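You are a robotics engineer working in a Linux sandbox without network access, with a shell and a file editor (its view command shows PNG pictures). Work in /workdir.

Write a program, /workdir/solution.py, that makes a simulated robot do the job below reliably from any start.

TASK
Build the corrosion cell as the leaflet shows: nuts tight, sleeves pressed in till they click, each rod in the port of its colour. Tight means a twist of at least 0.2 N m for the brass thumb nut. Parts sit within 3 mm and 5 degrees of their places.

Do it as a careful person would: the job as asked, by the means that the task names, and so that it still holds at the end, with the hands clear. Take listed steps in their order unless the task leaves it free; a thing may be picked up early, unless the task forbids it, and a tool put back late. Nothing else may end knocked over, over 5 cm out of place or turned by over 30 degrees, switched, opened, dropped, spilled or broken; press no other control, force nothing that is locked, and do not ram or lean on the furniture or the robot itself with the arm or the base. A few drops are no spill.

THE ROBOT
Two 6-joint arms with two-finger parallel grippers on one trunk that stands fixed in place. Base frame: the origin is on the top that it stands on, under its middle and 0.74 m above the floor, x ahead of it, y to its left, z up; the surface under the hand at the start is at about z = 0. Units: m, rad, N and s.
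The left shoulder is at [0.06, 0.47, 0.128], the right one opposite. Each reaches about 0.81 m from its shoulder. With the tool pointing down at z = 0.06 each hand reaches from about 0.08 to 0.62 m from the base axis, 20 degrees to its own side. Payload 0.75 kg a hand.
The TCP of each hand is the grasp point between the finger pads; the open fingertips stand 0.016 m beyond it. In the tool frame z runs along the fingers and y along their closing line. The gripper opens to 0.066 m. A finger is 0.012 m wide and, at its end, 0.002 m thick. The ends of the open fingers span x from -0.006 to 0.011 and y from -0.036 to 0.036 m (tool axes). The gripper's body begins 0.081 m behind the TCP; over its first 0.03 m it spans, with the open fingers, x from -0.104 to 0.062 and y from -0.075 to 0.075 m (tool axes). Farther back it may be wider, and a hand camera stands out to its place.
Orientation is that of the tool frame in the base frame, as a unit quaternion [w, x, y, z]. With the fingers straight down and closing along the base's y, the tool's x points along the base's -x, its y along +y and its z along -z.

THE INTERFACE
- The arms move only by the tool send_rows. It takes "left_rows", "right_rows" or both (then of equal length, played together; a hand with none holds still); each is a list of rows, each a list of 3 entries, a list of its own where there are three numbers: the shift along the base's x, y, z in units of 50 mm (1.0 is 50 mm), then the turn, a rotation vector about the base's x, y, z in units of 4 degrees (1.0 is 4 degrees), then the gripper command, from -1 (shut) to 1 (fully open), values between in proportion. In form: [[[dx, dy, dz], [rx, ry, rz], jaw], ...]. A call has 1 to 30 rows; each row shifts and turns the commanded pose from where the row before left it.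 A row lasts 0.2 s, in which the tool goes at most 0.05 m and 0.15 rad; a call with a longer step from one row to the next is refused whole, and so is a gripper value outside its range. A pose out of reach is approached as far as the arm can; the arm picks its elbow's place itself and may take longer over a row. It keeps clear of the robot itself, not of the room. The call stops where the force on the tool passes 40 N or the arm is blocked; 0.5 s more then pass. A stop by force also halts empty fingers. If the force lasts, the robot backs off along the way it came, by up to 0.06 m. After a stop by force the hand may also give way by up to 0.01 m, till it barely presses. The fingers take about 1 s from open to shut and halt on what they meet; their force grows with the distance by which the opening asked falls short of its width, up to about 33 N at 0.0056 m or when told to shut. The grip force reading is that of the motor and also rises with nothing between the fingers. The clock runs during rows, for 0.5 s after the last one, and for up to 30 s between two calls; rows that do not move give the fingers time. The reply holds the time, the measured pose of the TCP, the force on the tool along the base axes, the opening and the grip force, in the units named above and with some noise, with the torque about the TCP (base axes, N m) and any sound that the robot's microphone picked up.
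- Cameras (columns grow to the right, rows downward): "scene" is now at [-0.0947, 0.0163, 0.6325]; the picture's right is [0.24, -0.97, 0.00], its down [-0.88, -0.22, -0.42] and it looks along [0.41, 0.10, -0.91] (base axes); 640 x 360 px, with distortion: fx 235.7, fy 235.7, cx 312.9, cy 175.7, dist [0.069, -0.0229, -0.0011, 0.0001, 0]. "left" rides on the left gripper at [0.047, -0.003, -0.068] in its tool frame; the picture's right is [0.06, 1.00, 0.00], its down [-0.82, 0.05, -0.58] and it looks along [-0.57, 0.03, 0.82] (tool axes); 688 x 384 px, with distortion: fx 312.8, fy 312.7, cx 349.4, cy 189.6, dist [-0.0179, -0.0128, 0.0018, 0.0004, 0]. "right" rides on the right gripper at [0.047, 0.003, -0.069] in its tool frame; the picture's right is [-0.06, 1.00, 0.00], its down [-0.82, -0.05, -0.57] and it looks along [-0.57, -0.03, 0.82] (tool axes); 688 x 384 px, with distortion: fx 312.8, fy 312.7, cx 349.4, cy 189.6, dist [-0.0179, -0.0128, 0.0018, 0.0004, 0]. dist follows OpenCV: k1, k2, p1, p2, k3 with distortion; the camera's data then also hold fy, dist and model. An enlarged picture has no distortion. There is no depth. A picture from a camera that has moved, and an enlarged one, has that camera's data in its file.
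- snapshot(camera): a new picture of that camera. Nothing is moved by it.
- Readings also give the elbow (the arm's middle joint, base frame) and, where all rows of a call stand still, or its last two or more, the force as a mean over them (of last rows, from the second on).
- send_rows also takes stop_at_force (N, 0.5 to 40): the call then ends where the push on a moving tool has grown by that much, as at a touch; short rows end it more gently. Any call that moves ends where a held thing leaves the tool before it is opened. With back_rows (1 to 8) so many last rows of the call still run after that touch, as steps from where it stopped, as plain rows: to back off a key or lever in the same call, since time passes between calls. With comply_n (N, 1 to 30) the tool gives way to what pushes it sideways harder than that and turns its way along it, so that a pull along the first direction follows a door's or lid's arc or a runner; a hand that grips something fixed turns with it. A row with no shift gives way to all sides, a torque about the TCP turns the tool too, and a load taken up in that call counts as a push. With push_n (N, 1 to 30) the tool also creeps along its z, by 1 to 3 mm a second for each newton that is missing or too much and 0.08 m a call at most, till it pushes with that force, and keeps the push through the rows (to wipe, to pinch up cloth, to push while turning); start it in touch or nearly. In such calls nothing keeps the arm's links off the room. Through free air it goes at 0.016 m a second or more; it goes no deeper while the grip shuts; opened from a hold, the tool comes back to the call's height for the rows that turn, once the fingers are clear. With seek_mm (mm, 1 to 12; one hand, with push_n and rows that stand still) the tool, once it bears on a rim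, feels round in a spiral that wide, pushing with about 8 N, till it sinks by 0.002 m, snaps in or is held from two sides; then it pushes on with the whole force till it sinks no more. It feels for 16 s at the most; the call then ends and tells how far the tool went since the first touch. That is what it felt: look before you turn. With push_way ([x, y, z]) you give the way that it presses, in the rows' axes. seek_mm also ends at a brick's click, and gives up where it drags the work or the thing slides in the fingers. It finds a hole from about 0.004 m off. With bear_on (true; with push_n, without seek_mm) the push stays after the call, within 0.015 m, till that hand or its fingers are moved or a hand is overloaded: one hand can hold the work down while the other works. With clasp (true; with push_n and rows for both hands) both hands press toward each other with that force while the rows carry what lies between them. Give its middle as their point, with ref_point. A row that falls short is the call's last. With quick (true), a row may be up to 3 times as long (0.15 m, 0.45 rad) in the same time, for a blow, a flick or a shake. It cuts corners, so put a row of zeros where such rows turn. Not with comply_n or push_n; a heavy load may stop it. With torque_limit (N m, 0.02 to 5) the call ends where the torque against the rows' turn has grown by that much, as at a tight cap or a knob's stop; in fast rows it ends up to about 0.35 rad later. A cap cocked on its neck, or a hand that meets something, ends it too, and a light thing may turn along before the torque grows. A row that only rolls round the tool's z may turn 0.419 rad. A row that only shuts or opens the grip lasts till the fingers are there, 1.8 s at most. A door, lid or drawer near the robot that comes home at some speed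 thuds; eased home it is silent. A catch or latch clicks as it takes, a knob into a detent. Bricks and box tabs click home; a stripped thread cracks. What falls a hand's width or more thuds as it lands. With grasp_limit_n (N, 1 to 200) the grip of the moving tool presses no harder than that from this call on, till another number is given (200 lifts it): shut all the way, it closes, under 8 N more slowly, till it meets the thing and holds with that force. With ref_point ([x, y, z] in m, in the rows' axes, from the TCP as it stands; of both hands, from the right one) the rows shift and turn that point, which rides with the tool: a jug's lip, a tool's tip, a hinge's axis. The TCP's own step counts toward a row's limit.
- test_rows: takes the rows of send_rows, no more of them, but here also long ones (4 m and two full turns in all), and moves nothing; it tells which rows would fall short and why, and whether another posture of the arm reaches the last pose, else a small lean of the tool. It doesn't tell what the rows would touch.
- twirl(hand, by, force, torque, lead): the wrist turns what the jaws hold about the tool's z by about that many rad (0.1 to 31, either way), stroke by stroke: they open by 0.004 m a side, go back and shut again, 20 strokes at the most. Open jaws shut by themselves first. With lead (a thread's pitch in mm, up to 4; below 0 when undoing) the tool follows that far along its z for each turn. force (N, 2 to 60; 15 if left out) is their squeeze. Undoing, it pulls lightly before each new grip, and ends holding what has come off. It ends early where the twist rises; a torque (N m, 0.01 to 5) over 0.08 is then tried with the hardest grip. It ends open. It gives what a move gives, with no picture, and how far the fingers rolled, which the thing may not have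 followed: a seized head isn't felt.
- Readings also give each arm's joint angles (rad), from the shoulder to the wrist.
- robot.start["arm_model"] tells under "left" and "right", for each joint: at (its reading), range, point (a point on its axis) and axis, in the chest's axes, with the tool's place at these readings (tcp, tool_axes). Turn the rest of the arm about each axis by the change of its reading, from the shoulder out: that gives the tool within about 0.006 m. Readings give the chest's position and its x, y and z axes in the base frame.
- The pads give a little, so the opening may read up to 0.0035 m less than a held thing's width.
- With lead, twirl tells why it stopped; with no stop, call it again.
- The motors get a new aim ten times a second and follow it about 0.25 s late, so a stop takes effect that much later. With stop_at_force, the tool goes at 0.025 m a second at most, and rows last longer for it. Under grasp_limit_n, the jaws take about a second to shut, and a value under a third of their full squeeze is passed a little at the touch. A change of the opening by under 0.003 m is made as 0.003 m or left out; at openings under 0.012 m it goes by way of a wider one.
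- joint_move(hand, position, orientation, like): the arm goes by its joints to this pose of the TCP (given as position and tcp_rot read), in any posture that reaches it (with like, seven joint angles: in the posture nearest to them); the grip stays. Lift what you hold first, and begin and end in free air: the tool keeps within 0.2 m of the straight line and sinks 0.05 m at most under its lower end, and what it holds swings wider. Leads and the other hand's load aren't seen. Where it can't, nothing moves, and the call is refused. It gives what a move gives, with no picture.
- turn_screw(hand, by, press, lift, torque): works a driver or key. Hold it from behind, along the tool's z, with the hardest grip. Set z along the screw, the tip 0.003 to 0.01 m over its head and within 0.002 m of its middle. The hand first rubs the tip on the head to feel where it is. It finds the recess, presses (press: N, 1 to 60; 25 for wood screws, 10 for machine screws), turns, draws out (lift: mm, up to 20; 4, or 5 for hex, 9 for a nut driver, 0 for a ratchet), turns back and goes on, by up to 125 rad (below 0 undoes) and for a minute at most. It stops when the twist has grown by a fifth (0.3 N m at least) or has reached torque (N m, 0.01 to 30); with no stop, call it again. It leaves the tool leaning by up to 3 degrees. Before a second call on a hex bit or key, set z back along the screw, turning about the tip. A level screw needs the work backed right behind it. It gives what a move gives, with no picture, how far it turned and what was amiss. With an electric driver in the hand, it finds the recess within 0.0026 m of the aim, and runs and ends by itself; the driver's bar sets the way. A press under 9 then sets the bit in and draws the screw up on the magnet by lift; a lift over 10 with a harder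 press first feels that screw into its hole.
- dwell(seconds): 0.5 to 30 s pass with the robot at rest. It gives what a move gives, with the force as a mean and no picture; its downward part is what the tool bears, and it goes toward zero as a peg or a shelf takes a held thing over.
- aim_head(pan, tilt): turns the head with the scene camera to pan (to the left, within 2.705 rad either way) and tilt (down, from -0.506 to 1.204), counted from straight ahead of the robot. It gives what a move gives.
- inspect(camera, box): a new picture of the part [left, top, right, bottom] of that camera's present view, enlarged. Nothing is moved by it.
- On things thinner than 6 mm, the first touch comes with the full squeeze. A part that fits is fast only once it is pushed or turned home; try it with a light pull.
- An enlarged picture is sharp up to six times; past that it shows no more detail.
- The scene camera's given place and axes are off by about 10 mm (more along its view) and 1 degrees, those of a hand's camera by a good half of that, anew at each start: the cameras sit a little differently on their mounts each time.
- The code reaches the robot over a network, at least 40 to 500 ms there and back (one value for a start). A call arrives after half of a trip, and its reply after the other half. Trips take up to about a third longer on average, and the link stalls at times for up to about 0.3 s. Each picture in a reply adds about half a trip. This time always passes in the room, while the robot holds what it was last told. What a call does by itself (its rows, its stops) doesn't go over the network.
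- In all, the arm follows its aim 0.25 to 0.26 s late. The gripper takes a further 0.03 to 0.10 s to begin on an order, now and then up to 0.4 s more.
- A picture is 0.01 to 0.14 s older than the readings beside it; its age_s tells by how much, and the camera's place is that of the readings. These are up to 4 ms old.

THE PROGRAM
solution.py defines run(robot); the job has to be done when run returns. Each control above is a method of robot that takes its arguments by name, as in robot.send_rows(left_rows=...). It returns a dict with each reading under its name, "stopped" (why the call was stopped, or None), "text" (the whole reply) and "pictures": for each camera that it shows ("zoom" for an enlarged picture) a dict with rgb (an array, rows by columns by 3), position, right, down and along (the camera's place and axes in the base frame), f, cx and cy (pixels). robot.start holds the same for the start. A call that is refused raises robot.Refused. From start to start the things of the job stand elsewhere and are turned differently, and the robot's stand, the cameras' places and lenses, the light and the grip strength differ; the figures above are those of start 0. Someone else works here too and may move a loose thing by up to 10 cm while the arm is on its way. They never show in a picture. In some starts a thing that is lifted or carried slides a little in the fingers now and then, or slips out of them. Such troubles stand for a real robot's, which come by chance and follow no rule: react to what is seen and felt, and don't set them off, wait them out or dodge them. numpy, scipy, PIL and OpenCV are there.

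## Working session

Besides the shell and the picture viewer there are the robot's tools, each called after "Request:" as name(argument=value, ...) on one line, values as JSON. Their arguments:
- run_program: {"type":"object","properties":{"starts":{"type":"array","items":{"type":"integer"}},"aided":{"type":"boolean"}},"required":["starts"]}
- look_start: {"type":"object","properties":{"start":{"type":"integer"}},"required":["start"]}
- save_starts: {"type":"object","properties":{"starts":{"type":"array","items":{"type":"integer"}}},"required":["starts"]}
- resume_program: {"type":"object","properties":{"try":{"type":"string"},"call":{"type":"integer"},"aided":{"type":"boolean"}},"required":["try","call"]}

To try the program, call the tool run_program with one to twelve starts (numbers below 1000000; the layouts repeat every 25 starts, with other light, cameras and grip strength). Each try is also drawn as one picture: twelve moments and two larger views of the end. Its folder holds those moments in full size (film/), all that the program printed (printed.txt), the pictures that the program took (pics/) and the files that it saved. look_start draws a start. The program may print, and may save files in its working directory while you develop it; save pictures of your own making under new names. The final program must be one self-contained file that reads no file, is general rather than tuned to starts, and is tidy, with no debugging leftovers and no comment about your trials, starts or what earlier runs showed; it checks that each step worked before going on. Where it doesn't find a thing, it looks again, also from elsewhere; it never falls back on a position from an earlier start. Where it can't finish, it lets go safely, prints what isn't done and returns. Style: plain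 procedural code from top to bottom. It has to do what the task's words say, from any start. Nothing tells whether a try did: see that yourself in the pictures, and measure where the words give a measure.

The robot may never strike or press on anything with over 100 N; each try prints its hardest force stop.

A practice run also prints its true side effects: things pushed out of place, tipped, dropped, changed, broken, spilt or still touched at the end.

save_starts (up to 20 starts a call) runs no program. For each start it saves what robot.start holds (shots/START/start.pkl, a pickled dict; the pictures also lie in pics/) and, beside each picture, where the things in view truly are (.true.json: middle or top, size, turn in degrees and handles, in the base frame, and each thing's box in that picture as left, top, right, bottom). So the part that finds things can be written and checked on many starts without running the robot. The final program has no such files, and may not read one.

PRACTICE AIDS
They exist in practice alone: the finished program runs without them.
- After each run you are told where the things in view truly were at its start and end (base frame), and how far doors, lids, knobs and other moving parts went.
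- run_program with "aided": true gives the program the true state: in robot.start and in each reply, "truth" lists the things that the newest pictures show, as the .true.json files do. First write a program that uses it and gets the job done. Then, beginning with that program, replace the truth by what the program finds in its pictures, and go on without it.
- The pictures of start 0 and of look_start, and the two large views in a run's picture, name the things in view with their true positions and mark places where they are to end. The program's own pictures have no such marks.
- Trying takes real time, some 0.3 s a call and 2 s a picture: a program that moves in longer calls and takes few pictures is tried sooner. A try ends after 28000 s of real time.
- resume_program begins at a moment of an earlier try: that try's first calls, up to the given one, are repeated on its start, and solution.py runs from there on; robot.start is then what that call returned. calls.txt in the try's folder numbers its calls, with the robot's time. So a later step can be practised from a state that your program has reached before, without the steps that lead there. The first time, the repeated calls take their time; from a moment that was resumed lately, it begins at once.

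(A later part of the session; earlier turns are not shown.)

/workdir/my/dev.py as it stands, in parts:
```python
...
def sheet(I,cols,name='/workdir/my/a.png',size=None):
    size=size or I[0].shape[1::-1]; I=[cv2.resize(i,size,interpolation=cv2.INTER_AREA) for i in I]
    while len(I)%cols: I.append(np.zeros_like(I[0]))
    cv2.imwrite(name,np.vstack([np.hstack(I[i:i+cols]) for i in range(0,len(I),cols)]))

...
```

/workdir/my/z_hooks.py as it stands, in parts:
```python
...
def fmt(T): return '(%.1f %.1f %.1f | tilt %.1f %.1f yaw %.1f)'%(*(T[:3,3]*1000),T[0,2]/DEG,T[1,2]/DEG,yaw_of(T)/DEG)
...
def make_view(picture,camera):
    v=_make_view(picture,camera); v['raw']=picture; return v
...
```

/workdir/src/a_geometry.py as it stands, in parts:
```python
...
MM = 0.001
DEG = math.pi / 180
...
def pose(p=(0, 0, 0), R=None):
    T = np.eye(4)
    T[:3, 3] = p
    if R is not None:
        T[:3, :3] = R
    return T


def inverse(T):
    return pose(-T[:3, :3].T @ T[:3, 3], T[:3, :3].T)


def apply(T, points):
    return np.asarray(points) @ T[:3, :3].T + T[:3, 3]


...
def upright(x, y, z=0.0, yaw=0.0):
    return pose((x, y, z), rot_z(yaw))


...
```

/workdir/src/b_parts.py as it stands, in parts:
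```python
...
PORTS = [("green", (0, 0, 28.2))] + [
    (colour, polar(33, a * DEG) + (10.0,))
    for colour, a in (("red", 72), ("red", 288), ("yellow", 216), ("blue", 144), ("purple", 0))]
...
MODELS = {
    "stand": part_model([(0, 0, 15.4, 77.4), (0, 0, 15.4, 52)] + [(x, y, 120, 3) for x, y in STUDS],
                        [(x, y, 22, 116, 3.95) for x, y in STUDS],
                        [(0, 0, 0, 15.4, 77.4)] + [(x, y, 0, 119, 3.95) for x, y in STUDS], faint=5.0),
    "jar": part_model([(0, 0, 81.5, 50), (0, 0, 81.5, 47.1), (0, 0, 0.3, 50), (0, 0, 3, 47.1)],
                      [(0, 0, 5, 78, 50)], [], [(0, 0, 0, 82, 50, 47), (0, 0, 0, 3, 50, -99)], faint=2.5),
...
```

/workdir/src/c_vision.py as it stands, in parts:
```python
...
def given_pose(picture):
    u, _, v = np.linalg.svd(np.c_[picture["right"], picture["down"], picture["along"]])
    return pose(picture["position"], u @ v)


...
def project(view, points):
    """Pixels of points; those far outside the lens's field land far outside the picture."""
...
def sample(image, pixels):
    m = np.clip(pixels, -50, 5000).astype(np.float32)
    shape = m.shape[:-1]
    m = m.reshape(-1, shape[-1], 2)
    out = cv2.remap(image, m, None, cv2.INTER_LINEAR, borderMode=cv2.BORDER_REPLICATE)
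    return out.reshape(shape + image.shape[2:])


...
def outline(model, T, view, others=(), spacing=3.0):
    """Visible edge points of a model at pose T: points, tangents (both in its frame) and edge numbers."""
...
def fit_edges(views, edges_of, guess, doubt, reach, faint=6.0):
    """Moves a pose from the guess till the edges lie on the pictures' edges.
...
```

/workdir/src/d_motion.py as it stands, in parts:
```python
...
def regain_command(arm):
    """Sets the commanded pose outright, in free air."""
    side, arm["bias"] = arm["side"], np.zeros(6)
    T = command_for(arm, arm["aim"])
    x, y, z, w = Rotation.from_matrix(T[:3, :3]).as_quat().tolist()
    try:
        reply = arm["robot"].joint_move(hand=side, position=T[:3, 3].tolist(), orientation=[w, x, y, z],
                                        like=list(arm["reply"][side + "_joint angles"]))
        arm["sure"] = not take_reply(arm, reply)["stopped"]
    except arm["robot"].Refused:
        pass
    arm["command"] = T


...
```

Request:
run_program(starts=[0,2,3,4,5,7,9,11,14,16], aided=true)

```text
start 0: the program ran to its end; ended at 16 s after 18 calls; force stops 0; side effects: none; picture: runs/027_start0/film.png
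truly, at the start (base frame, m): cell stand middle [0.163, -0.066, 0.06], turned -65.0 degrees; glass jar middle [0.121, 0.155, 0.041], turned -83.0 degrees; orange rim gasket middle [0.361, 0.117, 0.006], turned -66.0 degrees; white cell lid middle [0.322, 0.402, 0.014], turned -25.0 degrees; green specimen rod middle [0.38, -0.273, 0.077], turned -90.0 degrees; purple gas tube middle [0.38, -0.365, 0.068], turned -90.0 degrees; red graphite rod middle [0.38, -0.135, 0.068], turned -90.0 degrees; red graphite rod middle [0.38, -0.319, 0.068], turned -90.0 degrees; blue reference electrode middle [0.38, -0.227, 0.068], turned -90.0 degrees; yellow temperature probe middle [0.38, -0.181, 0.068], turned -90.0 degrees; brass thumb nut middle [0.26, -0.205, 0.008], turned -141.0 degrees; brass thumb nut middle [0.178, -0.325, 0.008], turned -135.0 degrees; brass thumb nut middle [0.278, -0.297, 0.008], turned -71.0 degrees; black port sleeve middle [0.234, -0.438, 0.012], turned -91.0 degrees; black port sleeve middle [0.202, -0.208, 0.012], turned -50.0 degrees; black port sleeve middle [0.059, -0.3, 0.012], turned 75.0 degrees
truly, at the end (base frame, m): cell stand middle [0.163, -0.066, 0.06], turned -65.0 degrees; glass jar middle [0.121, 0.155, 0.041], turned -83.0 degrees; orange rim gasket middle [0.361, 0.117, 0.006], turned -66.0 degrees; white cell lid middle [0.322, 0.402, 0.014], turned -25.0 degrees; green specimen rod middle [0.38, -0.273, 0.077], turned -90.0 degrees; purple gas tube middle [0.38, -0.365, 0.068], turned -90.0 degrees; red graphite rod middle [0.38, -0.135, 0.068], turned -90.0 degrees; red graphite rod middle [0.38, -0.319, 0.068], turned -90.0 degrees; blue reference electrode middle [0.38, -0.227, 0.068], turned -90.0 degrees; yellow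 temperature probe middle [0.38, -0.181, 0.068], turned -90.0 degrees; brass thumb nut middle [0.26, -0.205, 0.008], turned -141.0 degrees; brass thumb nut middle [0.178, -0.325, 0.008], turned -135.0 degrees; brass thumb nut middle [0.278, -0.297, 0.008], turned -71.0 degrees; black port sleeve middle [0.234, -0.438, 0.012], turned -91.0 degrees; black port sleeve middle [0.202, -0.208, 0.012], turned -50.0 degrees; black port sleeve middle [0.059, -0.3, 0.012], turned 75.0 degrees

start 2: the program ran to its end; ended at 16 s after 19 calls; force stops 0; side effects: none; picture: runs/027_start2/film.png
truly, at the start (base frame, m): cell stand middle [0.326, -0.06, 0.06], turned -88.0 degrees; glass jar middle [0.158, -0.043, 0.041], turned -8.0 degrees; orange rim gasket middle [0.406, 0.137, 0.006], turned -106.0 degrees; white cell lid middle [0.314, 0.32, 0.014], turned -18.0 degrees; green specimen rod middle [0.409, -0.319, 0.077], turned -94.0 degrees; purple gas tube middle [0.403, -0.41, 0.068], turned -94.0 degrees; red graphite rod middle [0.419, -0.181, 0.068], turned -94.0 degrees; red graphite rod middle [0.406, -0.364, 0.068], turned -94.0 degrees; blue reference electrode middle [0.412, -0.273, 0.068], turned -94.0 degrees; yellow temperature probe middle [0.415, -0.227, 0.068], turned -94.0 degrees; brass thumb nut middle [0.188, -0.137, 0.008], turned 78.0 degrees; brass thumb nut middle [0.139, -0.234, 0.008], turned -49.0 degrees; brass thumb nut middle [0.28, -0.341, 0.008], turned -164.0 degrees; black port sleeve middle [0.448, -0.062, 0.012], turned -96.0 degrees; black port sleeve middle [0.273, -0.182, 0.012], turned 177.0 degrees; black port sleeve middle [0.487, -0.466, 0.012], turned -170.0 degrees
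truly, at the end (base frame, m): cell stand middle [0.326, -0.06, 0.06], turned -88.0 degrees; glass jar middle [0.158, -0.043, 0.041], turned -8.0 degrees; orange rim gasket middle [0.406, 0.137, 0.006], turned -106.0 degrees; white cell lid middle [0.314, 0.32, 0.014], turned -18.0 degrees; green specimen rod middle [0.409, -0.319, 0.077], turned -94.0 degrees; purple gas tube middle [0.403, -0.41, 0.068], turned -94.0 degrees; red graphite rod middle [0.419, -0.181, 0.068], turned -94.0 degrees; red graphite rod middle [0.406, -0.364, 0.068], turned -94.0 degrees; blue reference electrode middle [0.412, -0.273, 0.068], turned -94.0 degrees; yellow temperature probe middle [0.415, -0.227, 0.068], turned -94.0 degrees; brass thumb nut middle [0.188, -0.137, 0.008], turned 78.0 degrees; brass thumb nut middle [0.139, -0.234, 0.008], turned -49.0 degrees; brass thumb nut middle [0.28, -0.341, 0.008], turned -164.0 degrees; black port sleeve middle [0.448, -0.062, 0.012], turned -96.0 degrees; black port sleeve middle [0.273, -0.182, 0.012], turned 177.0 degrees; black port sleeve middle [0.487, -0.466, 0.012], turned -170.0 degrees

start 3: the program ran to its end; ended at 21 s after 19 calls; force stops 0; side effects: none; picture: runs/027_start3/film.png
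truly, at the start (base frame, m): cell stand middle [0.201, 0.011, 0.06], turned 84.0 degrees; glass jar middle [0.195, 0.169, 0.041], turned -81.0 degrees; orange rim gasket middle [0.365, 0.076, 0.006], turned 80.0 degrees; white cell lid middle [0.446, 0.364, 0.014], turned 111.0 degrees; green specimen rod middle [0.357, -0.321, 0.077], turned -92.0 degrees; purple gas tube middle [0.354, -0.413, 0.068], turned -91.0 degrees; red graphite rod middle [0.36, -0.183, 0.068], turned -91.0 degrees; red graphite rod middle [0.356, -0.367, 0.068], turned -91.0 degrees; blue reference electrode middle [0.358, -0.275, 0.068], turned -91.0 degrees; yellow temperature probe middle [0.359, -0.229, 0.068], turned -92.0 degrees; brass thumb nut middle [0.055, -0.152, 0.008], turned -156.0 degrees; brass thumb nut middle [0.241, -0.142, 0.008], turned -91.0 degrees; brass thumb nut middle [0.424, -0.313, 0.008], turned -32.0 degrees; black port sleeve middle [0.366, -0.116, 0.012], turned -125.0 degrees; black port sleeve middle [0.119, -0.283, 0.012], turned 152.0 degrees; black port sleeve middle [0.184, -0.309, 0.012], turned 141.0 degrees
truly, at the end (base frame, m): cell stand middle [0.201, 0.011, 0.06], turned 84.0 degrees; glass jar middle [0.195, 0.169, 0.041], turned -81.0 degrees; orange rim gasket middle [0.365, 0.076, 0.006], turned 80.0 degrees; white cell lid middle [0.446, 0.364, 0.014], turned 111.0 degrees; green specimen rod middle [0.357, -0.321, 0.077], turned -92.0 degrees; purple gas tube middle [0.354, -0.413, 0.068], turned -91.0 degrees; red graphite rod middle [0.36, -0.183, 0.068], turned -91.0 degrees; red graphite rod middle [0.356, -0.367, 0.068], turned -91.0 degrees; blue reference electrode middle [0.358, -0.275, 0.068], turned -91.0 degrees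; yellow temperature probe middle [0.359, -0.229, 0.068], turned -92.0 degrees; brass thumb nut middle [0.055, -0.152, 0.008], turned -156.0 degrees; brass thumb nut middle [0.241, -0.142, 0.008], turned -91.0 degrees; brass thumb nut middle [0.424, -0.313, 0.008], turned -32.0 degrees; black port sleeve middle [0.366, -0.116, 0.012], turned -125.0 degrees; black port sleeve middle [0.119, -0.283, 0.012], turned 152.0 degrees; black port sleeve middle [0.184, -0.309, 0.012], turned 141.0 degrees

start 4: the program ran to its end; ended at 19 s after 17 calls; force stops 0; side effects: none; picture: runs/027_start4/film.png
truly, at the start (base frame, m): cell stand middle [0.242, -0.028, 0.06], turned -92.0 degrees; glass jar middle [0.167, 0.173, 0.041], turned -104.0 degrees; orange rim gasket middle [0.354, 0.145, 0.006], turned -102.0 degrees; white cell lid middle [0.286, 0.358, 0.014], turned 43.0 degrees; green specimen rod middle [0.388, -0.201, 0.077], turned -89.0 degrees; purple gas tube middle [0.389, -0.293, 0.068], turned -89.0 degrees; red graphite rod middle [0.385, -0.063, 0.068], turned -89.0 degrees; red graphite rod middle [0.388, -0.247, 0.068], turned -89.0 degrees; blue reference electrode middle [0.387, -0.155, 0.068], turned -89.0 degrees; yellow temperature probe middle [0.386, -0.109, 0.068], turned -89.0 degrees; brass thumb nut middle [0.309, -0.187, 0.008], turned -150.0 degrees; brass thumb nut middle [0.378, -0.375, 0.008], turned 164.0 degrees; brass thumb nut middle [0.168, -0.333, 0.008], turned 53.0 degrees; black port sleeve middle [0.126, -0.077, 0.012], turned 99.0 degrees; black port sleeve middle [0.393, -0.506, 0.012], turned -110.0 degrees; black port sleeve middle [0.547, -0.245, 0.012], turned 79.0 degrees
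truly, at the end (base frame, m): cell stand middle [0.242, -0.028, 0.06], turned -92.0 degrees; glass jar middle [0.167, 0.173, 0.041], turned -104.0 degrees; orange rim gasket middle [0.354, 0.145, 0.006], turned -102.0 degrees; white cell lid middle [0.286, 0.358, 0.014], turned 43.0 degrees; green specimen rod middle [0.388, -0.201, 0.077], turned -89.0 degrees; purple gas tube middle [0.389, -0.293, 0.068], turned -89.0 degrees; red graphite rod middle [0.385, -0.063, 0.068], turned -89.0 degrees; red graphite rod middle [0.388, -0.247, 0.068], turned -89.0 degrees; blue reference electrode middle [0.387, -0.155, 0.068], turned -89.0 degrees; yellow temperature probe middle [0.386, -0.109, 0.068], turned -89.0 degrees; brass thumb nut middle [0.309, -0.187, 0.008], turned -150.0 degrees; brass thumb nut middle [0.378, -0.375, 0.008], turned 164.0 degrees; brass thumb nut middle [0.168, -0.333, 0.008], turned 53.0 degrees; black port sleeve middle [0.126, -0.077, 0.012], turned 99.0 degrees; black port sleeve middle [0.393, -0.506, 0.012], turned -110.0 degrees; black port sleeve middle [0.547, -0.245, 0.012], turned 79.0 degrees

start 5: the program ran to its end; ended at 14 s after 19 calls; force stops 0; side effects: none; picture: runs/027_start5/film.png
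truly, at the start (base frame, m): cell stand middle [0.157, 0.018, 0.06], turned -106.0 degrees; glass jar middle [0.395, 0.381, 0.041], turned -134.0 degrees; orange rim gasket middle [0.349, 0.078, 0.006], turned 78.0 degrees; white cell lid middle [0.208, 0.265, 0.014], turned -79.0 degrees; green specimen rod middle [0.391, -0.258, 0.077], turned -91.0 degrees; purple gas tube middle [0.39, -0.35, 0.068], turned -91.0 degrees; red graphite rod middle [0.393, -0.12, 0.068], turned -91.0 degrees; red graphite rod middle [0.39, -0.304, 0.068], turned -91.0 degrees; blue reference electrode middle [0.392, -0.212, 0.068], turned -91.0 degrees; yellow temperature probe middle [0.392, -0.166, 0.068], turned -91.0 degrees; brass thumb nut middle [0.455, -0.451, 0.008], turned -9.0 degrees; brass thumb nut middle [0.128, -0.119, 0.008], turned 106.0 degrees; brass thumb nut middle [0.352, -0.421, 0.008], turned 6.0 degrees; black port sleeve middle [0.318, -0.029, 0.012], turned -155.0 degrees; black port sleeve middle [0.303, -0.374, 0.012], turned -134.0 degrees; black port sleeve middle [0.282, -0.094, 0.012], turned -172.0 degrees
truly, at the end (base frame, m): cell stand middle [0.157, 0.018, 0.06], turned -106.0 degrees; glass jar middle [0.395, 0.381, 0.041], turned -134.0 degrees; orange rim gasket middle [0.349, 0.078, 0.006], turned 78.0 degrees; white cell lid middle [0.208, 0.265, 0.014], turned -79.0 degrees; green specimen rod middle [0.391, -0.258, 0.077], turned -91.0 degrees; purple gas tube middle [0.39, -0.35, 0.068], turned -91.0 degrees; red graphite rod middle [0.393, -0.12, 0.068], turned -91.0 degrees; red graphite rod middle [0.39, -0.304, 0.068], turned -91.0 degrees; blue reference electrode middle [0.392, -0.212, 0.068], turned -91.0 degrees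; yellow temperature probe middle [0.392, -0.166, 0.068], turned -91.0 degrees; brass thumb nut middle [0.455, -0.451, 0.008], turned -9.0 degrees; brass thumb nut middle [0.128, -0.119, 0.008], turned 106.0 degrees; brass thumb nut middle [0.352, -0.421, 0.008], turned 6.0 degrees; black port sleeve middle [0.318, -0.029, 0.012], turned -155.0 degrees; black port sleeve middle [0.303, -0.374, 0.012], turned -134.0 degrees; black port sleeve middle [0.282, -0.094, 0.012], turned -172.0 degrees

start 7: the program ran to its end; ended at 15 s after 19 calls; force stops 0; side effects: none; picture: runs/027_start7/film.png
truly, at the start (base frame, m): cell stand middle [0.33, 0.0, 0.06], turned -90.0 degrees; glass jar middle [0.205, 0.16, 0.041], turned -85.0 degrees; orange rim gasket middle [0.424, 0.176, 0.006], turned -84.0 degrees; white cell lid middle [0.336, 0.39, 0.014], turned 139.0 degrees; green specimen rod middle [0.45, -0.31, 0.077], turned -90.0 degrees; purple gas tube middle [0.451, -0.402, 0.068], turned -90.0 degrees; red graphite rod middle [0.449, -0.172, 0.068], turned -90.0 degrees; red graphite rod middle [0.451, -0.356, 0.068], turned -90.0 degrees; blue reference electrode middle [0.45, -0.264, 0.068], turned -90.0 degrees; yellow temperature probe middle [0.45, -0.218, 0.068], turned -90.0 degrees; brass thumb nut middle [0.563, -0.232, 0.008], turned 84.0 degrees; brass thumb nut middle [0.514, -0.326, 0.008], turned -59.0 degrees; brass thumb nut middle [0.247, -0.443, 0.008], turned 116.0 degrees; black port sleeve middle [0.32, -0.131, 0.012], turned -115.0 degrees; black port sleeve middle [0.257, -0.222, 0.012], turned -22.0 degrees; black port sleeve middle [0.389, -0.269, 0.012], turned -109.0 degrees
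truly, at the end (base frame, m): cell stand middle [0.33, 0.0, 0.06], turned -90.0 degrees; glass jar middle [0.205, 0.16, 0.041], turned -85.0 degrees; orange rim gasket middle [0.424, 0.176, 0.006], turned -84.0 degrees; white cell lid middle [0.336, 0.39, 0.014], turned 139.0 degrees; green specimen rod middle [0.45, -0.31, 0.077], turned -90.0 degrees; purple gas tube middle [0.451, -0.402, 0.068], turned -90.0 degrees; red graphite rod middle [0.449, -0.172, 0.068], turned -90.0 degrees; red graphite rod middle [0.451, -0.356, 0.068], turned -90.0 degrees; blue reference electrode middle [0.45, -0.264, 0.068], turned -90.0 degrees; yellow temperature probe middle [0.45, -0.218, 0.068], turned -90.0 degrees; brass thumb nut middle [0.563, -0.232, 0.008], turned 84.0 degrees; brass thumb nut middle [0.514, -0.326, 0.008], turned -59.0 degrees; brass thumb nut middle [0.247, -0.443, 0.008], turned 116.0 degrees; black port sleeve middle [0.32, -0.131, 0.012], turned -115.0 degrees; black port sleeve middle [0.257, -0.222, 0.012], turned -22.0 degrees; black port sleeve middle [0.389, -0.269, 0.012], turned -109.0 degrees

start 9: the program ran to its end; ended at 19 s after 18 calls; force stops 0; side effects: none; picture: runs/027_start9/film.png
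truly, at the start (base frame, m): cell stand middle [0.186, 0.011, 0.06], turned 96.0 degrees; glass jar middle [0.207, 0.178, 0.041], turned -103.0 degrees; orange rim gasket middle [0.354, 0.181, 0.006], turned -102.0 degrees; white cell lid middle [0.305, 0.372, 0.014], turned -60.0 degrees; green specimen rod middle [0.361, -0.3, 0.077], turned -89.0 degrees; purple gas tube middle [0.363, -0.392, 0.068], turned -89.0 degrees; red graphite rod middle [0.359, -0.162, 0.068], turned -89.0 degrees; red graphite rod middle [0.362, -0.346, 0.068], turned -89.0 degrees; blue reference electrode middle [0.361, -0.254, 0.068], turned -89.0 degrees; yellow temperature probe middle [0.36, -0.208, 0.068], turned -89.0 degrees; brass thumb nut middle [0.323, 0.062, 0.008], turned -56.0 degrees; brass thumb nut middle [0.295, -0.486, 0.008], turned 164.0 degrees; brass thumb nut middle [0.424, -0.265, 0.008], turned -3.0 degrees; black port sleeve middle [0.393, -0.027, 0.012], turned -150.0 degrees; black port sleeve middle [0.344, -0.024, 0.012], turned 65.0 degrees; black port sleeve middle [0.475, -0.383, 0.012], turned -136.0 degrees
truly, at the end (base frame, m): cell stand middle [0.186, 0.011, 0.06], turned 96.0 degrees; glass jar middle [0.207, 0.178, 0.041], turned -103.0 degrees; orange rim gasket middle [0.354, 0.181, 0.006], turned -102.0 degrees; white cell lid middle [0.305, 0.372, 0.014], turned -60.0 degrees; green specimen rod middle [0.361, -0.3, 0.077], turned -89.0 degrees; purple gas tube middle [0.363, -0.392, 0.068], turned -89.0 degrees; red graphite rod middle [0.359, -0.162, 0.068], turned -89.0 degrees; red graphite rod middle [0.362, -0.346, 0.068], turned -89.0 degrees; blue reference electrode middle [0.361, -0.254, 0.068], turned -89.0 degrees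; yellow temperature probe middle [0.36, -0.208, 0.068], turned -89.0 degrees; brass thumb nut middle [0.323, 0.062, 0.008], turned -56.0 degrees; brass thumb nut middle [0.295, -0.486, 0.008], turned 164.0 degrees; brass thumb nut middle [0.424, -0.265, 0.008], turned -3.0 degrees; black port sleeve middle [0.393, -0.027, 0.012], turned -150.0 degrees; black port sleeve middle [0.344, -0.024, 0.012], turned 65.0 degrees; black port sleeve middle [0.475, -0.383, 0.012], turned -136.0 degrees

start 11: the program ran to its end; ended at 15 s after 19 calls; force stops 0; side effects: none; picture: runs/027_start11/film.png
truly, at the start (base frame, m): cell stand middle [0.252, -0.006, 0.06], turned -93.0 degrees; glass jar middle [0.172, 0.195, 0.041], turned -63.0 degrees; orange rim gasket middle [0.359, 0.194, 0.006], turned -93.0 degrees; white cell lid middle [0.36, 0.36, 0.014], turned 80.0 degrees; green specimen rod middle [0.393, -0.292, 0.077], turned -87.0 degrees; purple gas tube middle [0.397, -0.384, 0.068], turned -87.0 degrees; red graphite rod middle [0.386, -0.154, 0.068], turned -87.0 degrees; red graphite rod middle [0.395, -0.338, 0.068], turned -87.0 degrees; blue reference electrode middle [0.391, -0.246, 0.068], turned -87.0 degrees; yellow temperature probe middle [0.388, -0.2, 0.068], turned -87.0 degrees; brass thumb nut middle [0.369, -0.47, 0.008], turned 104.0 degrees; brass thumb nut middle [0.234, -0.202, 0.008], turned -105.0 degrees; brass thumb nut middle [0.125, -0.032, 0.008], turned -28.0 degrees; black port sleeve middle [0.265, -0.141, 0.012], turned 36.0 degrees; black port sleeve middle [0.395, 0.016, 0.012], turned -8.0 degrees; black port sleeve middle [0.393, -0.102, 0.012], turned -71.0 degrees
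truly, at the end (base frame, m): cell stand middle [0.252, -0.006, 0.06], turned -93.0 degrees; glass jar middle [0.172, 0.195, 0.041], turned -63.0 degrees; orange rim gasket middle [0.359, 0.194, 0.006], turned -93.0 degrees; white cell lid middle [0.36, 0.36, 0.014], turned 80.0 degrees; green specimen rod middle [0.393, -0.292, 0.077], turned -87.0 degrees; purple gas tube middle [0.397, -0.384, 0.068], turned -87.0 degrees; red graphite rod middle [0.386, -0.154, 0.068], turned -87.0 degrees; red graphite rod middle [0.395, -0.338, 0.068], turned -87.0 degrees; blue reference electrode middle [0.391, -0.246, 0.068], turned -87.0 degrees; yellow temperature probe middle [0.388, -0.2, 0.068], turned -87.0 degrees; brass thumb nut middle [0.369, -0.47, 0.008], turned 104.0 degrees; brass thumb nut middle [0.234, -0.202, 0.008], turned -105.0 degrees; brass thumb nut middle [0.125, -0.032, 0.008], turned -28.0 degrees; black port sleeve middle [0.265, -0.141, 0.012], turned 36.0 degrees; black port sleeve middle [0.395, 0.016, 0.012], turned -8.0 degrees; black port sleeve middle [0.393, -0.102, 0.012], turned -71.0 degrees

start 14: the program ran to its end; ended at 19 s after 19 calls; force stops 0; side effects: none; picture: runs/027_start14/film.png
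truly, at the start (base frame, m): cell stand middle [0.386, -0.057, 0.06], turned -3.0 degrees; glass jar middle [0.304, 0.111, 0.041], turned -88.0 degrees; orange rim gasket middle [0.203, -0.014, 0.006], turned 89.0 degrees; white cell lid middle [0.199, 0.282, 0.014], turned -65.0 degrees; green specimen rod middle [0.428, -0.34, 0.077], turned -91.0 degrees; purple gas tube middle [0.427, -0.432, 0.068], turned -91.0 degrees; red graphite rod middle [0.429, -0.202, 0.068], turned -91.0 degrees; red graphite rod middle [0.427, -0.386, 0.068], turned -91.0 degrees; blue reference electrode middle [0.428, -0.294, 0.068], turned -91.0 degrees; yellow temperature probe middle [0.429, -0.248, 0.068], turned -91.0 degrees; brass thumb nut middle [0.545, -0.396, 0.008], turned -123.0 degrees; brass thumb nut middle [0.321, -0.262, 0.008], turned 116.0 degrees; brass thumb nut middle [0.33, -0.469, 0.008], turned 35.0 degrees; black port sleeve middle [0.137, -0.37, 0.012], turned -110.0 degrees; black port sleeve middle [0.55, -0.311, 0.012], turned 63.0 degrees; black port sleeve middle [0.432, -0.517, 0.012], turned 101.0 degrees
truly, at the end (base frame, m): cell stand middle [0.386, -0.057, 0.06], turned -3.0 degrees; glass jar middle [0.304, 0.111, 0.041], turned -88.0 degrees; orange rim gasket middle [0.203, -0.014, 0.006], turned 89.0 degrees; white cell lid middle [0.199, 0.282, 0.014], turned -65.0 degrees; green specimen rod middle [0.428, -0.34, 0.077], turned -91.0 degrees; purple gas tube middle [0.427, -0.432, 0.068], turned -91.0 degrees; red graphite rod middle [0.429, -0.202, 0.068], turned -91.0 degrees; red graphite rod middle [0.427, -0.386, 0.068], turned -91.0 degrees; blue reference electrode middle [0.428, -0.294, 0.068], turned -91.0 degrees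; yellow temperature probe middle [0.429, -0.248, 0.068], turned -91.0 degrees; brass thumb nut middle [0.545, -0.396, 0.008], turned -123.0 degrees; brass thumb nut middle [0.321, -0.262, 0.008], turned 116.0 degrees; brass thumb nut middle [0.33, -0.469, 0.008], turned 35.0 degrees; black port sleeve middle [0.137, -0.37, 0.012], turned -110.0 degrees; black port sleeve middle [0.55, -0.311, 0.012], turned 63.0 degrees; black port sleeve middle [0.432, -0.517, 0.012], turned 101.0 degrees

start 16: the program ran to its end; ended at 20 s after 18 calls; force stops 0; side effects: none; picture: runs/027_start16/film.png
truly, at the start (base frame, m): cell stand middle [0.347, -0.042, 0.06], turned -94.0 degrees; glass jar middle [0.422, 0.265, 0.041], turned -3.0 degrees; orange rim gasket middle [0.344, 0.14, 0.006], turned -92.0 degrees; white cell lid middle [0.114, 0.176, 0.014], turned 172.0 degrees; green specimen rod middle [0.414, -0.341, 0.077], turned -95.0 degrees; purple gas tube middle [0.406, -0.433, 0.068], turned -95.0 degrees; red graphite rod middle [0.427, -0.204, 0.068], turned -95.0 degrees; red graphite rod middle [0.41, -0.387, 0.068], turned -95.0 degrees; blue reference electrode middle [0.418, -0.296, 0.068], turned -95.0 degrees; yellow temperature probe middle [0.423, -0.25, 0.068], turned -95.0 degrees; brass thumb nut middle [0.524, -0.355, 0.008], turned 70.0 degrees; brass thumb nut middle [0.336, -0.195, 0.008], turned -166.0 degrees; brass thumb nut middle [0.287, -0.342, 0.008], turned 85.0 degrees; black port sleeve middle [0.206, -0.435, 0.012], turned 27.0 degrees; black port sleeve middle [0.252, -0.271, 0.012], turned -108.0 degrees; black port sleeve middle [0.177, -0.134, 0.012], turned 6.0 degrees
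truly, at the end (base frame, m): cell stand middle [0.347, -0.042, 0.06], turned -94.0 degrees; glass jar middle [0.422, 0.265, 0.041], turned -3.0 degrees; orange rim gasket middle [0.344, 0.14, 0.006], turned -92.0 degrees; white cell lid middle [0.114, 0.176, 0.014], turned 172.0 degrees; green specimen rod middle [0.414, -0.341, 0.077], turned -95.0 degrees; purple gas tube middle [0.406, -0.433, 0.068], turned -95.0 degrees; red graphite rod middle [0.427, -0.204, 0.068], turned -95.0 degrees; red graphite rod middle [0.41, -0.387, 0.068], turned -95.0 degrees; blue reference electrode middle [0.418, -0.296, 0.068], turned -95.0 degrees; yellow temperature probe middle [0.423, -0.25, 0.068], turned -95.0 degrees; brass thumb nut middle [0.524, -0.355, 0.008], turned 70.0 degrees; brass thumb nut middle [0.336, -0.195, 0.008], turned -166.0 degrees; brass thumb nut middle [0.287, -0.342, 0.008], turned 85.0 degrees; black port sleeve middle [0.206, -0.435, 0.012], turned 27.0 degrees; black port sleeve middle [0.252, -0.271, 0.012], turned -108.0 degrees; black port sleeve middle [0.177, -0.134, 0.012], turned 6.0 degrees
```

```bash
cd /workdir
cat > my/sv.py <<'EOF'
exec(open('/workdir/my/dev.py').read())
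SV=[0,2,3,4,5,7,9,11,14,16]
def load_survey(s):
    P,tr=pickle.load(open('/workdir/runs/027_start%d/survey.pkl'%s,'rb'))
    for p in P: p['rgb']=cv2.imdecode(p['rgb'],cv2.IMREAD_COLOR)
    T={}
    for t in tr:
        for x in t: T[(x['name'],round(x['centre'][0],2),round(x['centre'][1],2))]=x
    return P,list(T.values())
EOF
cat > my/t11.py <<'EOF'
exec(open('/workdir/my/sv.py').read())
for s in SV:
    P,T=load_survey(s)
    print(s,'f %.0f'%P[0]['f'],[int(p['f']) for p in P[1:]],np.array(P[0]['position']),'axes same',max(abs(np.subtract(p['along'],P[0]['along'])).max() for p in P), 'sleeves',sum('sleeve' in t['name'] for t in T),sorted(set(t['name'] for t in T if t['name'].split()[-1] not in 'stand jar gasket lid nut sleeve rod tube probe electrode')))
    for t in T:
        if 'leaflet' in t['name'] or 'rack' in t['name']: print('    ',{k:v for k,v in t.items() if k not in('box','name')})
P,T=load_survey(7); sheet([p['rgb'][:,:,::-1] for p in P[:0:-1]],3,size=(533,300))
EOF
python3 my/t11.py | cut -c1-220
```

```text
0 f 236 [730, 798, 701, 884, 983, 849, 1051, 1153, 1014] [-0.08  0.    0.64] axes same 9.999999999998899e-05 sleeves 3 []
2 f 259 [739, 809, 707, 896, 999, 848, 1074, 1157, 1028] [-0.08 -0.    0.64] axes same 0.0 sleeves 3 []
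3 f 230 [729, 794, 700, 881, 982, 845, 1051, 1154, 1013] [-0.08 -0.    0.64] axes same 0.0 sleeves 3 []
4 f 278 [740, 820, 724, 894, 998, 863, 1079, 1184, 1035] [-0.08  0.    0.64] axes same 0.0 sleeves 3 []
5 f 274 [740, 816, 714, 897, 992, 857, 1075, 1173, 1031] [-0.08  0.    0.64] axes same 0.0 sleeves 3 []
7 f 271 [738, 814, 711, 895, 991, 855, 1075, 1176, 1030] [-0.08  0.    0.64] axes same 0.0 sleeves 3 []
9 f 277 [743, 821, 722, 898, 994, 860, 1064, 1178, 1031] [-0.08  0.    0.64] axes same 0.0 sleeves 3 []
11 f 268 [741, 813, 710, 893, 991, 862, 1063, 1168, 1019] [-0.08 -0.    0.64] axes same 0.0 sleeves 3 []
14 f 264 [737, 814, 711, 890, 999, 859, 1073, 1168, 1027] [-0.08  0.    0.64] axes same 0.0 sleeves 3 []
16 f 232 [731, 798, 702, 889, 990, 845, 1061, 1148, 1011] [-0.08 -0.    0.64] axes same 0.0 sleeves 3 []
```

View /workdir/my/a.png

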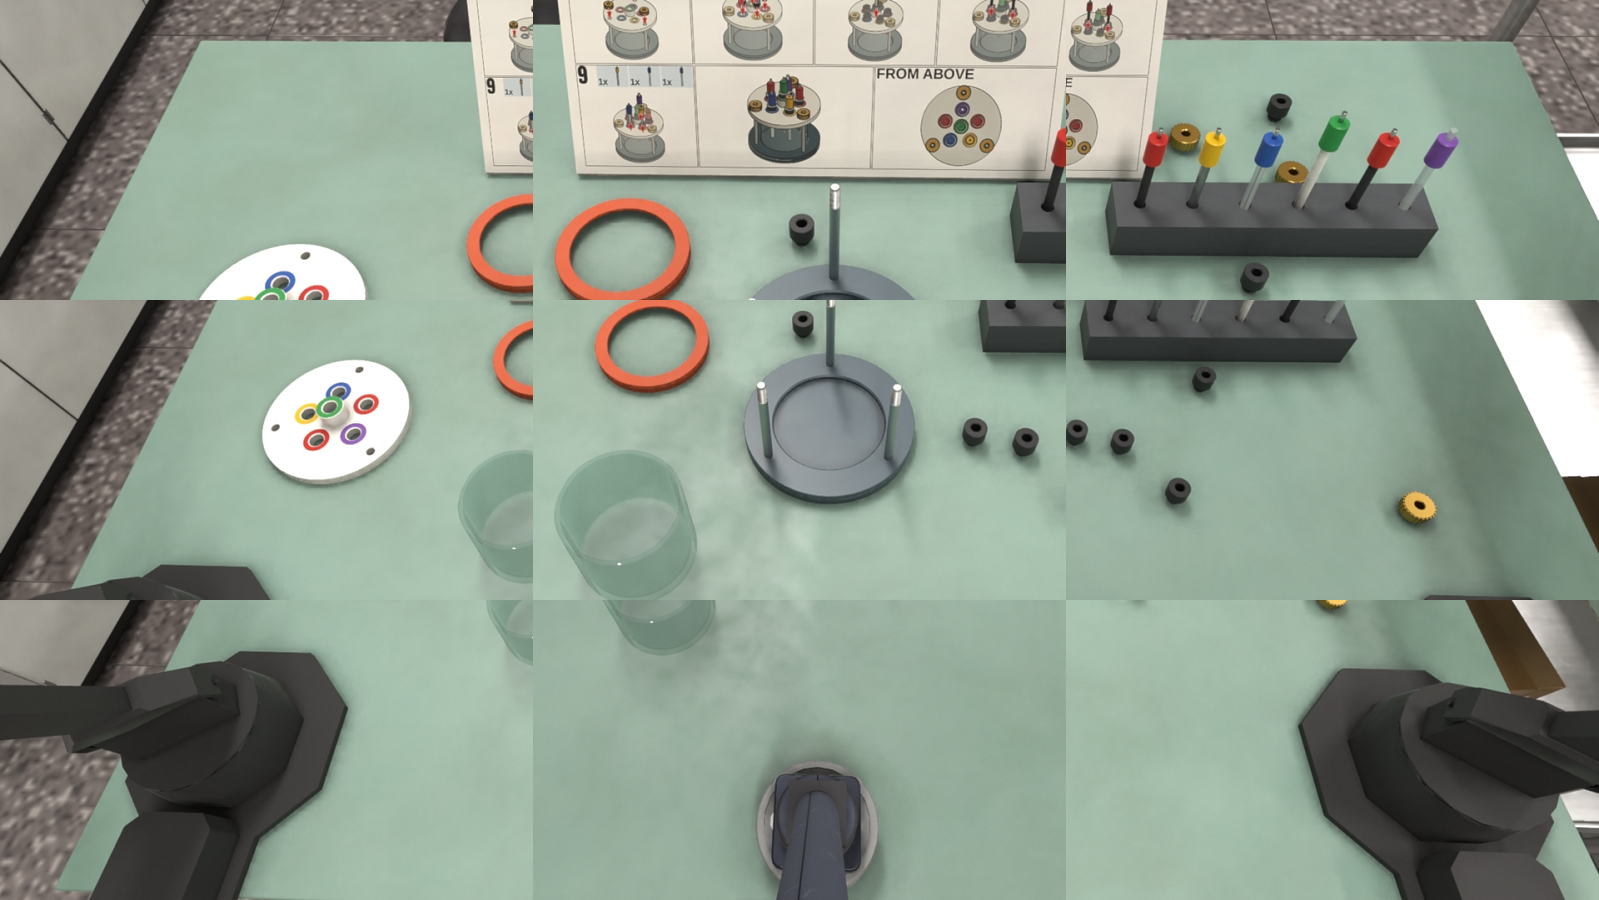

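```bash
cd /workdir && git mv 2>/dev/null; mv src/f_handle.py src/g_handle.py; cat > src/f_find.py <<'EOF'
# ---------------------------------------------------------------- finding the parts

BENCH = (-0.04, 0.68, -0.62, 0.64)      # the part of the bench within the arms' reach: least and most x and y
CELL = 2 * MM                           # the pixel of a map of the bench


def mosaic(tiles, camera, f=950.0):
    """One view made of enlarged pictures that were taken from the same place."""
    corners = np.array([(np.array(c) - (t["cx"], t["cy"])) / t["f"] * f for t in tiles
                        for c in ((0, 0), t["rgb"].shape[1::-1])])
    centre, size = -corners.min(0), np.ptp(corners, axis=0).astype(int)
    total = np.zeros((size[1], size[0], 4), np.float32)
    for t in tiles:
        s = f / t["f"]
        M = np.array([[s, 0, centre[0] - s * t["cx"]], [0, s, centre[1] - s * t["cy"]]])
        layers = np.dstack([t["rgb"], np.ones(t["rgb"].shape[:2])]).astype(np.float32)
        total += cv2.warpAffine(layers, M, tuple(size.tolist()))
    picture = {"rgb": total[..., :3] / np.maximum(total[..., 3:], 1e-3), "f": f, "cx": centre[0], "cy": centre[1]}
    return dict(make_view(picture, camera), hidden=(total[..., 3] < 0.5).astype(np.uint8))


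def balanced(view):
    """Hue in degrees, saturation and value, with the light set such that the green bench looks as usual."""
    rgb = view["rgb"]
    few = rgb[::4, ::4].reshape(-1, 3)
    green = few[(few[:, 1] > 1.08 * few[:, 0]) & (few[:, 1] > few[:, 2]) & (few[:, 1] > 45)]
    bench = np.median(green, axis=0) if len(green) > 200 else np.array([150.0, 185.0, 160.0])
    return cv2.split(cv2.cvtColor((rgb / bench * (0.81, 1.0, 0.87)).astype(np.float32), cv2.COLOR_RGB2HSV))
EOF
cat > my/t12.py <<'EOF'
exec(open('/workdir/my/sv.py').read())
out={}
for s in SV:
    P,T=load_survey(s); v=mosaic(P[1:],given_pose(P[0])); h,sa,va=balanced(v)
    # align camera with truth
    st=[t for t in T if 'stand' in t['name']][0]; li=[t for t in T if 'lid' in t['name']][0]
    Ts=upright(*st['centre'][:2],0,(st['yaw']+90)*DEG); Tl=upright(*li['centre'][:2],0,(li['yaw']+90)*DEG)
    def edges(W,view):
        E=[(X,outline(MODELS[k],W@X,view)) for k,X in (('stand',Ts),('lid',Tl))]
        return np.vstack([apply(X,e[0]) for X,e in E]),np.vstack([e[1]@X[:3,:3].T for X,e in E])
    W,share,_=max((fit_edges([v],edges,pose((a,b,0)),[.015,.015,.015,.02,.02,.02],0.01) for a in(-.015,0,.015) for b in (-.015,0,.015)),key=lambda f:f[1])
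    v['camera']=inverse(W)@v['camera']; print(s,fmt(W),'%.2f'%share,v['size'])
    pickle.dump(v['camera'],open('runs/027_start%d/cam.pkl'%s,'wb'))
    def add(k,pts):
        u=project(v,np.array(pts)); out.setdefault(k,[]).append(np.stack([sample(c,u[None])[0] for c in (h,sa,va)],1))
    ring=lambda c,r,z:[(c[0]+r*math.cos(a),c[1]+r*math.sin(a),z) for a in np.arange(12)*.5236]
    for t in T:
        n=t['name'].split(); c=t['centre']; k=n[-1]
        if k=='stand': add(k,ring(c,.058,.0154)+ring(c,.03,.009))
        elif k=='lid':
            add(k,ring(c,.055,.01))
            for col,p in PORTS[1:]: add('port '+col,ring(apply(Tl,np.array(p)*MM),.0115,.01))
        elif k=='gasket': add(k,ring(c,.05,.011))
        elif k=='jar': add(k,ring(c,.049,.04)); add('jarside',ring(c,.11,.0))
        elif k=='nut': add(k,ring(c,.009,.015)+ring(c,.006,.006))
        elif k=='sleeve': add(k,ring(c,.007,.022)+ring(c,.003,.012))
        else: add('cap '+n[0],ring(c,.003,.107+.018*(n[0]=='green'))); add('rack',[(c[0]-.012,c[1],.042),(c[0]-.02,c[1],.02)])
    add('leaflet',[(.72,y,.03) for y in np.linspace(-.1,.1,20)])
for k,a in out.items():
    a=np.vstack(a); a[:,0]=np.where(a[:,0]>330,a[:,0]-360,a[:,0]); q=np.percentile(a,[5,20,50,80,95],axis=0).T
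    print('%-12s'%k,'h',q[0].round(),'s',q[1],'v',q[2])
EOF
python3 my/t12.py
```

```text
0 (10.0 -7.4 -5.6 | tilt -0.63 0.52 yaw -0.38) 0.95 [2138  944]
2 (-26.9 2.3 -1.9 | tilt 0.61 -0.30 yaw -0.05) 0.97 [2129  942]
3 (-10.6 4.9 4.3 | tilt 0.37 0.14 yaw 0.08) 0.98 [2141  944]
4 (2.9 15.3 4.7 | tilt -0.09 -0.87 yaw -0.49) 0.96 [2083  932]
5 (-17.1 6.5 -2.3 | tilt 0.49 -0.09 yaw 0.05) 0.96 [2096  936]
7 (3.0 -15.2 1.4 | tilt 0.05 1.00 yaw -1.67) 0.63 [2110  936]
9 (-9.3 0.9 8.3 | tilt 0.13 0.37 yaw -0.90) 0.95 [2085  936]
11 (4.7 13.1 -7.6 | tilt -0.22 -1.07 yaw -0.11) 0.96 [2118  942]
14 (-1.3 -3.1 -1.1 | tilt -0.28 0.11 yaw 0.61) 0.96 [2127  937]
16 (24.2 1.6 6.5 | tilt 0.96 -1.23 yaw 0.35) 0.55 [2139  947]
stand        h [161. 170. 178. 182. 187.] s [0.1  0.11 0.13 0.15 0.18] v [0.54 0.67 0.75 0.82 0.9 ]
jar          h [139. 141. 143. 144. 145.] s [0.2  0.22 0.23 0.24 0.25] v [0.76 0.79 0.84 0.88 0.92]
jarside      h [135. 137. 138. 140. 143.] s [0.15 0.17 0.18 0.19 0.23] v [0.76 0.96 1.02 1.06 1.1 ]
gasket       h [14. 15. 15. 16. 16.] s [0.59 0.61 0.63 0.65 0.67] v [0.83 1.17 1.21 1.24 1.26]
lid          h [ 81.  90. 102. 119. 149.] s [0.06 0.07 0.07 0.07 0.08] v [1.32 1.38 1.51 1.53 1.55]
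port red     h [ 3.  4.  4.  5. 20.] s [0.4  0.61 0.66 0.7  0.72] v [0.96 1.04 1.12 1.18 1.22]
port yellow  h [47. 48. 50. 52. 92.] s [0.22 0.66 0.7  0.73 0.75] v [1.09 1.22 1.33 1.39 1.41]
port blue    h [167. 218. 218. 219. 220.] s [0.33 0.52 0.57 0.59 0.61] v [0.86 0.92 0.98 1.04 1.08]
port purple  h [130. 268. 270. 271. 271.] s [0.15 0.35 0.41 0.43 0.48] v [0.84 0.9  0.96 0.99 1.03]
cap green    h [109. 131. 131. 132. 133.] s [0.12 0.64 0.66 0.67 0.68] v [0.52 0.56 0.62 0.69 0.87]
rack         h [144. 148. 153. 157. 161.] s [0.06 0.07 0.13 0.16 0.19] v [0.26 0.29 0.35 0.48 0.51]
cap purple   h [145. 264. 267. 269. 270.] s [0.17 0.45 0.46 0.47 0.48] v [0.51 0.55 0.59 0.65 0.86]
cap red      h [ 4.  5.  5.  6. 84.] s [0.17 0.72 0.76 0.78 0.78] v [0.24 0.66 0.75 0.83 0.96]
cap blue     h [145. 215. 215. 216. 217.] s [0.17 0.64 0.69 0.7  0.7 ] v [0.54 0.6  0.65 0.74 0.83]
cap yellow   h [48. 49. 50. 51. 90.] s [0.26 0.8  0.85 0.87 0.88] v [0.56 0.84 0.92 1.02 1.13]
nut          h [ 41.  43.  44.  49. 142.] s [0.2  0.59 0.63 0.65 0.85] v [0.22 0.65 0.86 1.04 1.3 ]
sleeve       h [108. 122. 132. 142. 154.] s [0.04 0.04 0.05 0.1  0.21] v [0.18 0.31 0.4  0.46 0.57]
leaflet      h [  0.   6.  77.  96. 134.] s [0.   0.05 0.1  0.11 0.12] v [0.   0.   1.04 1.28 1.35]
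```

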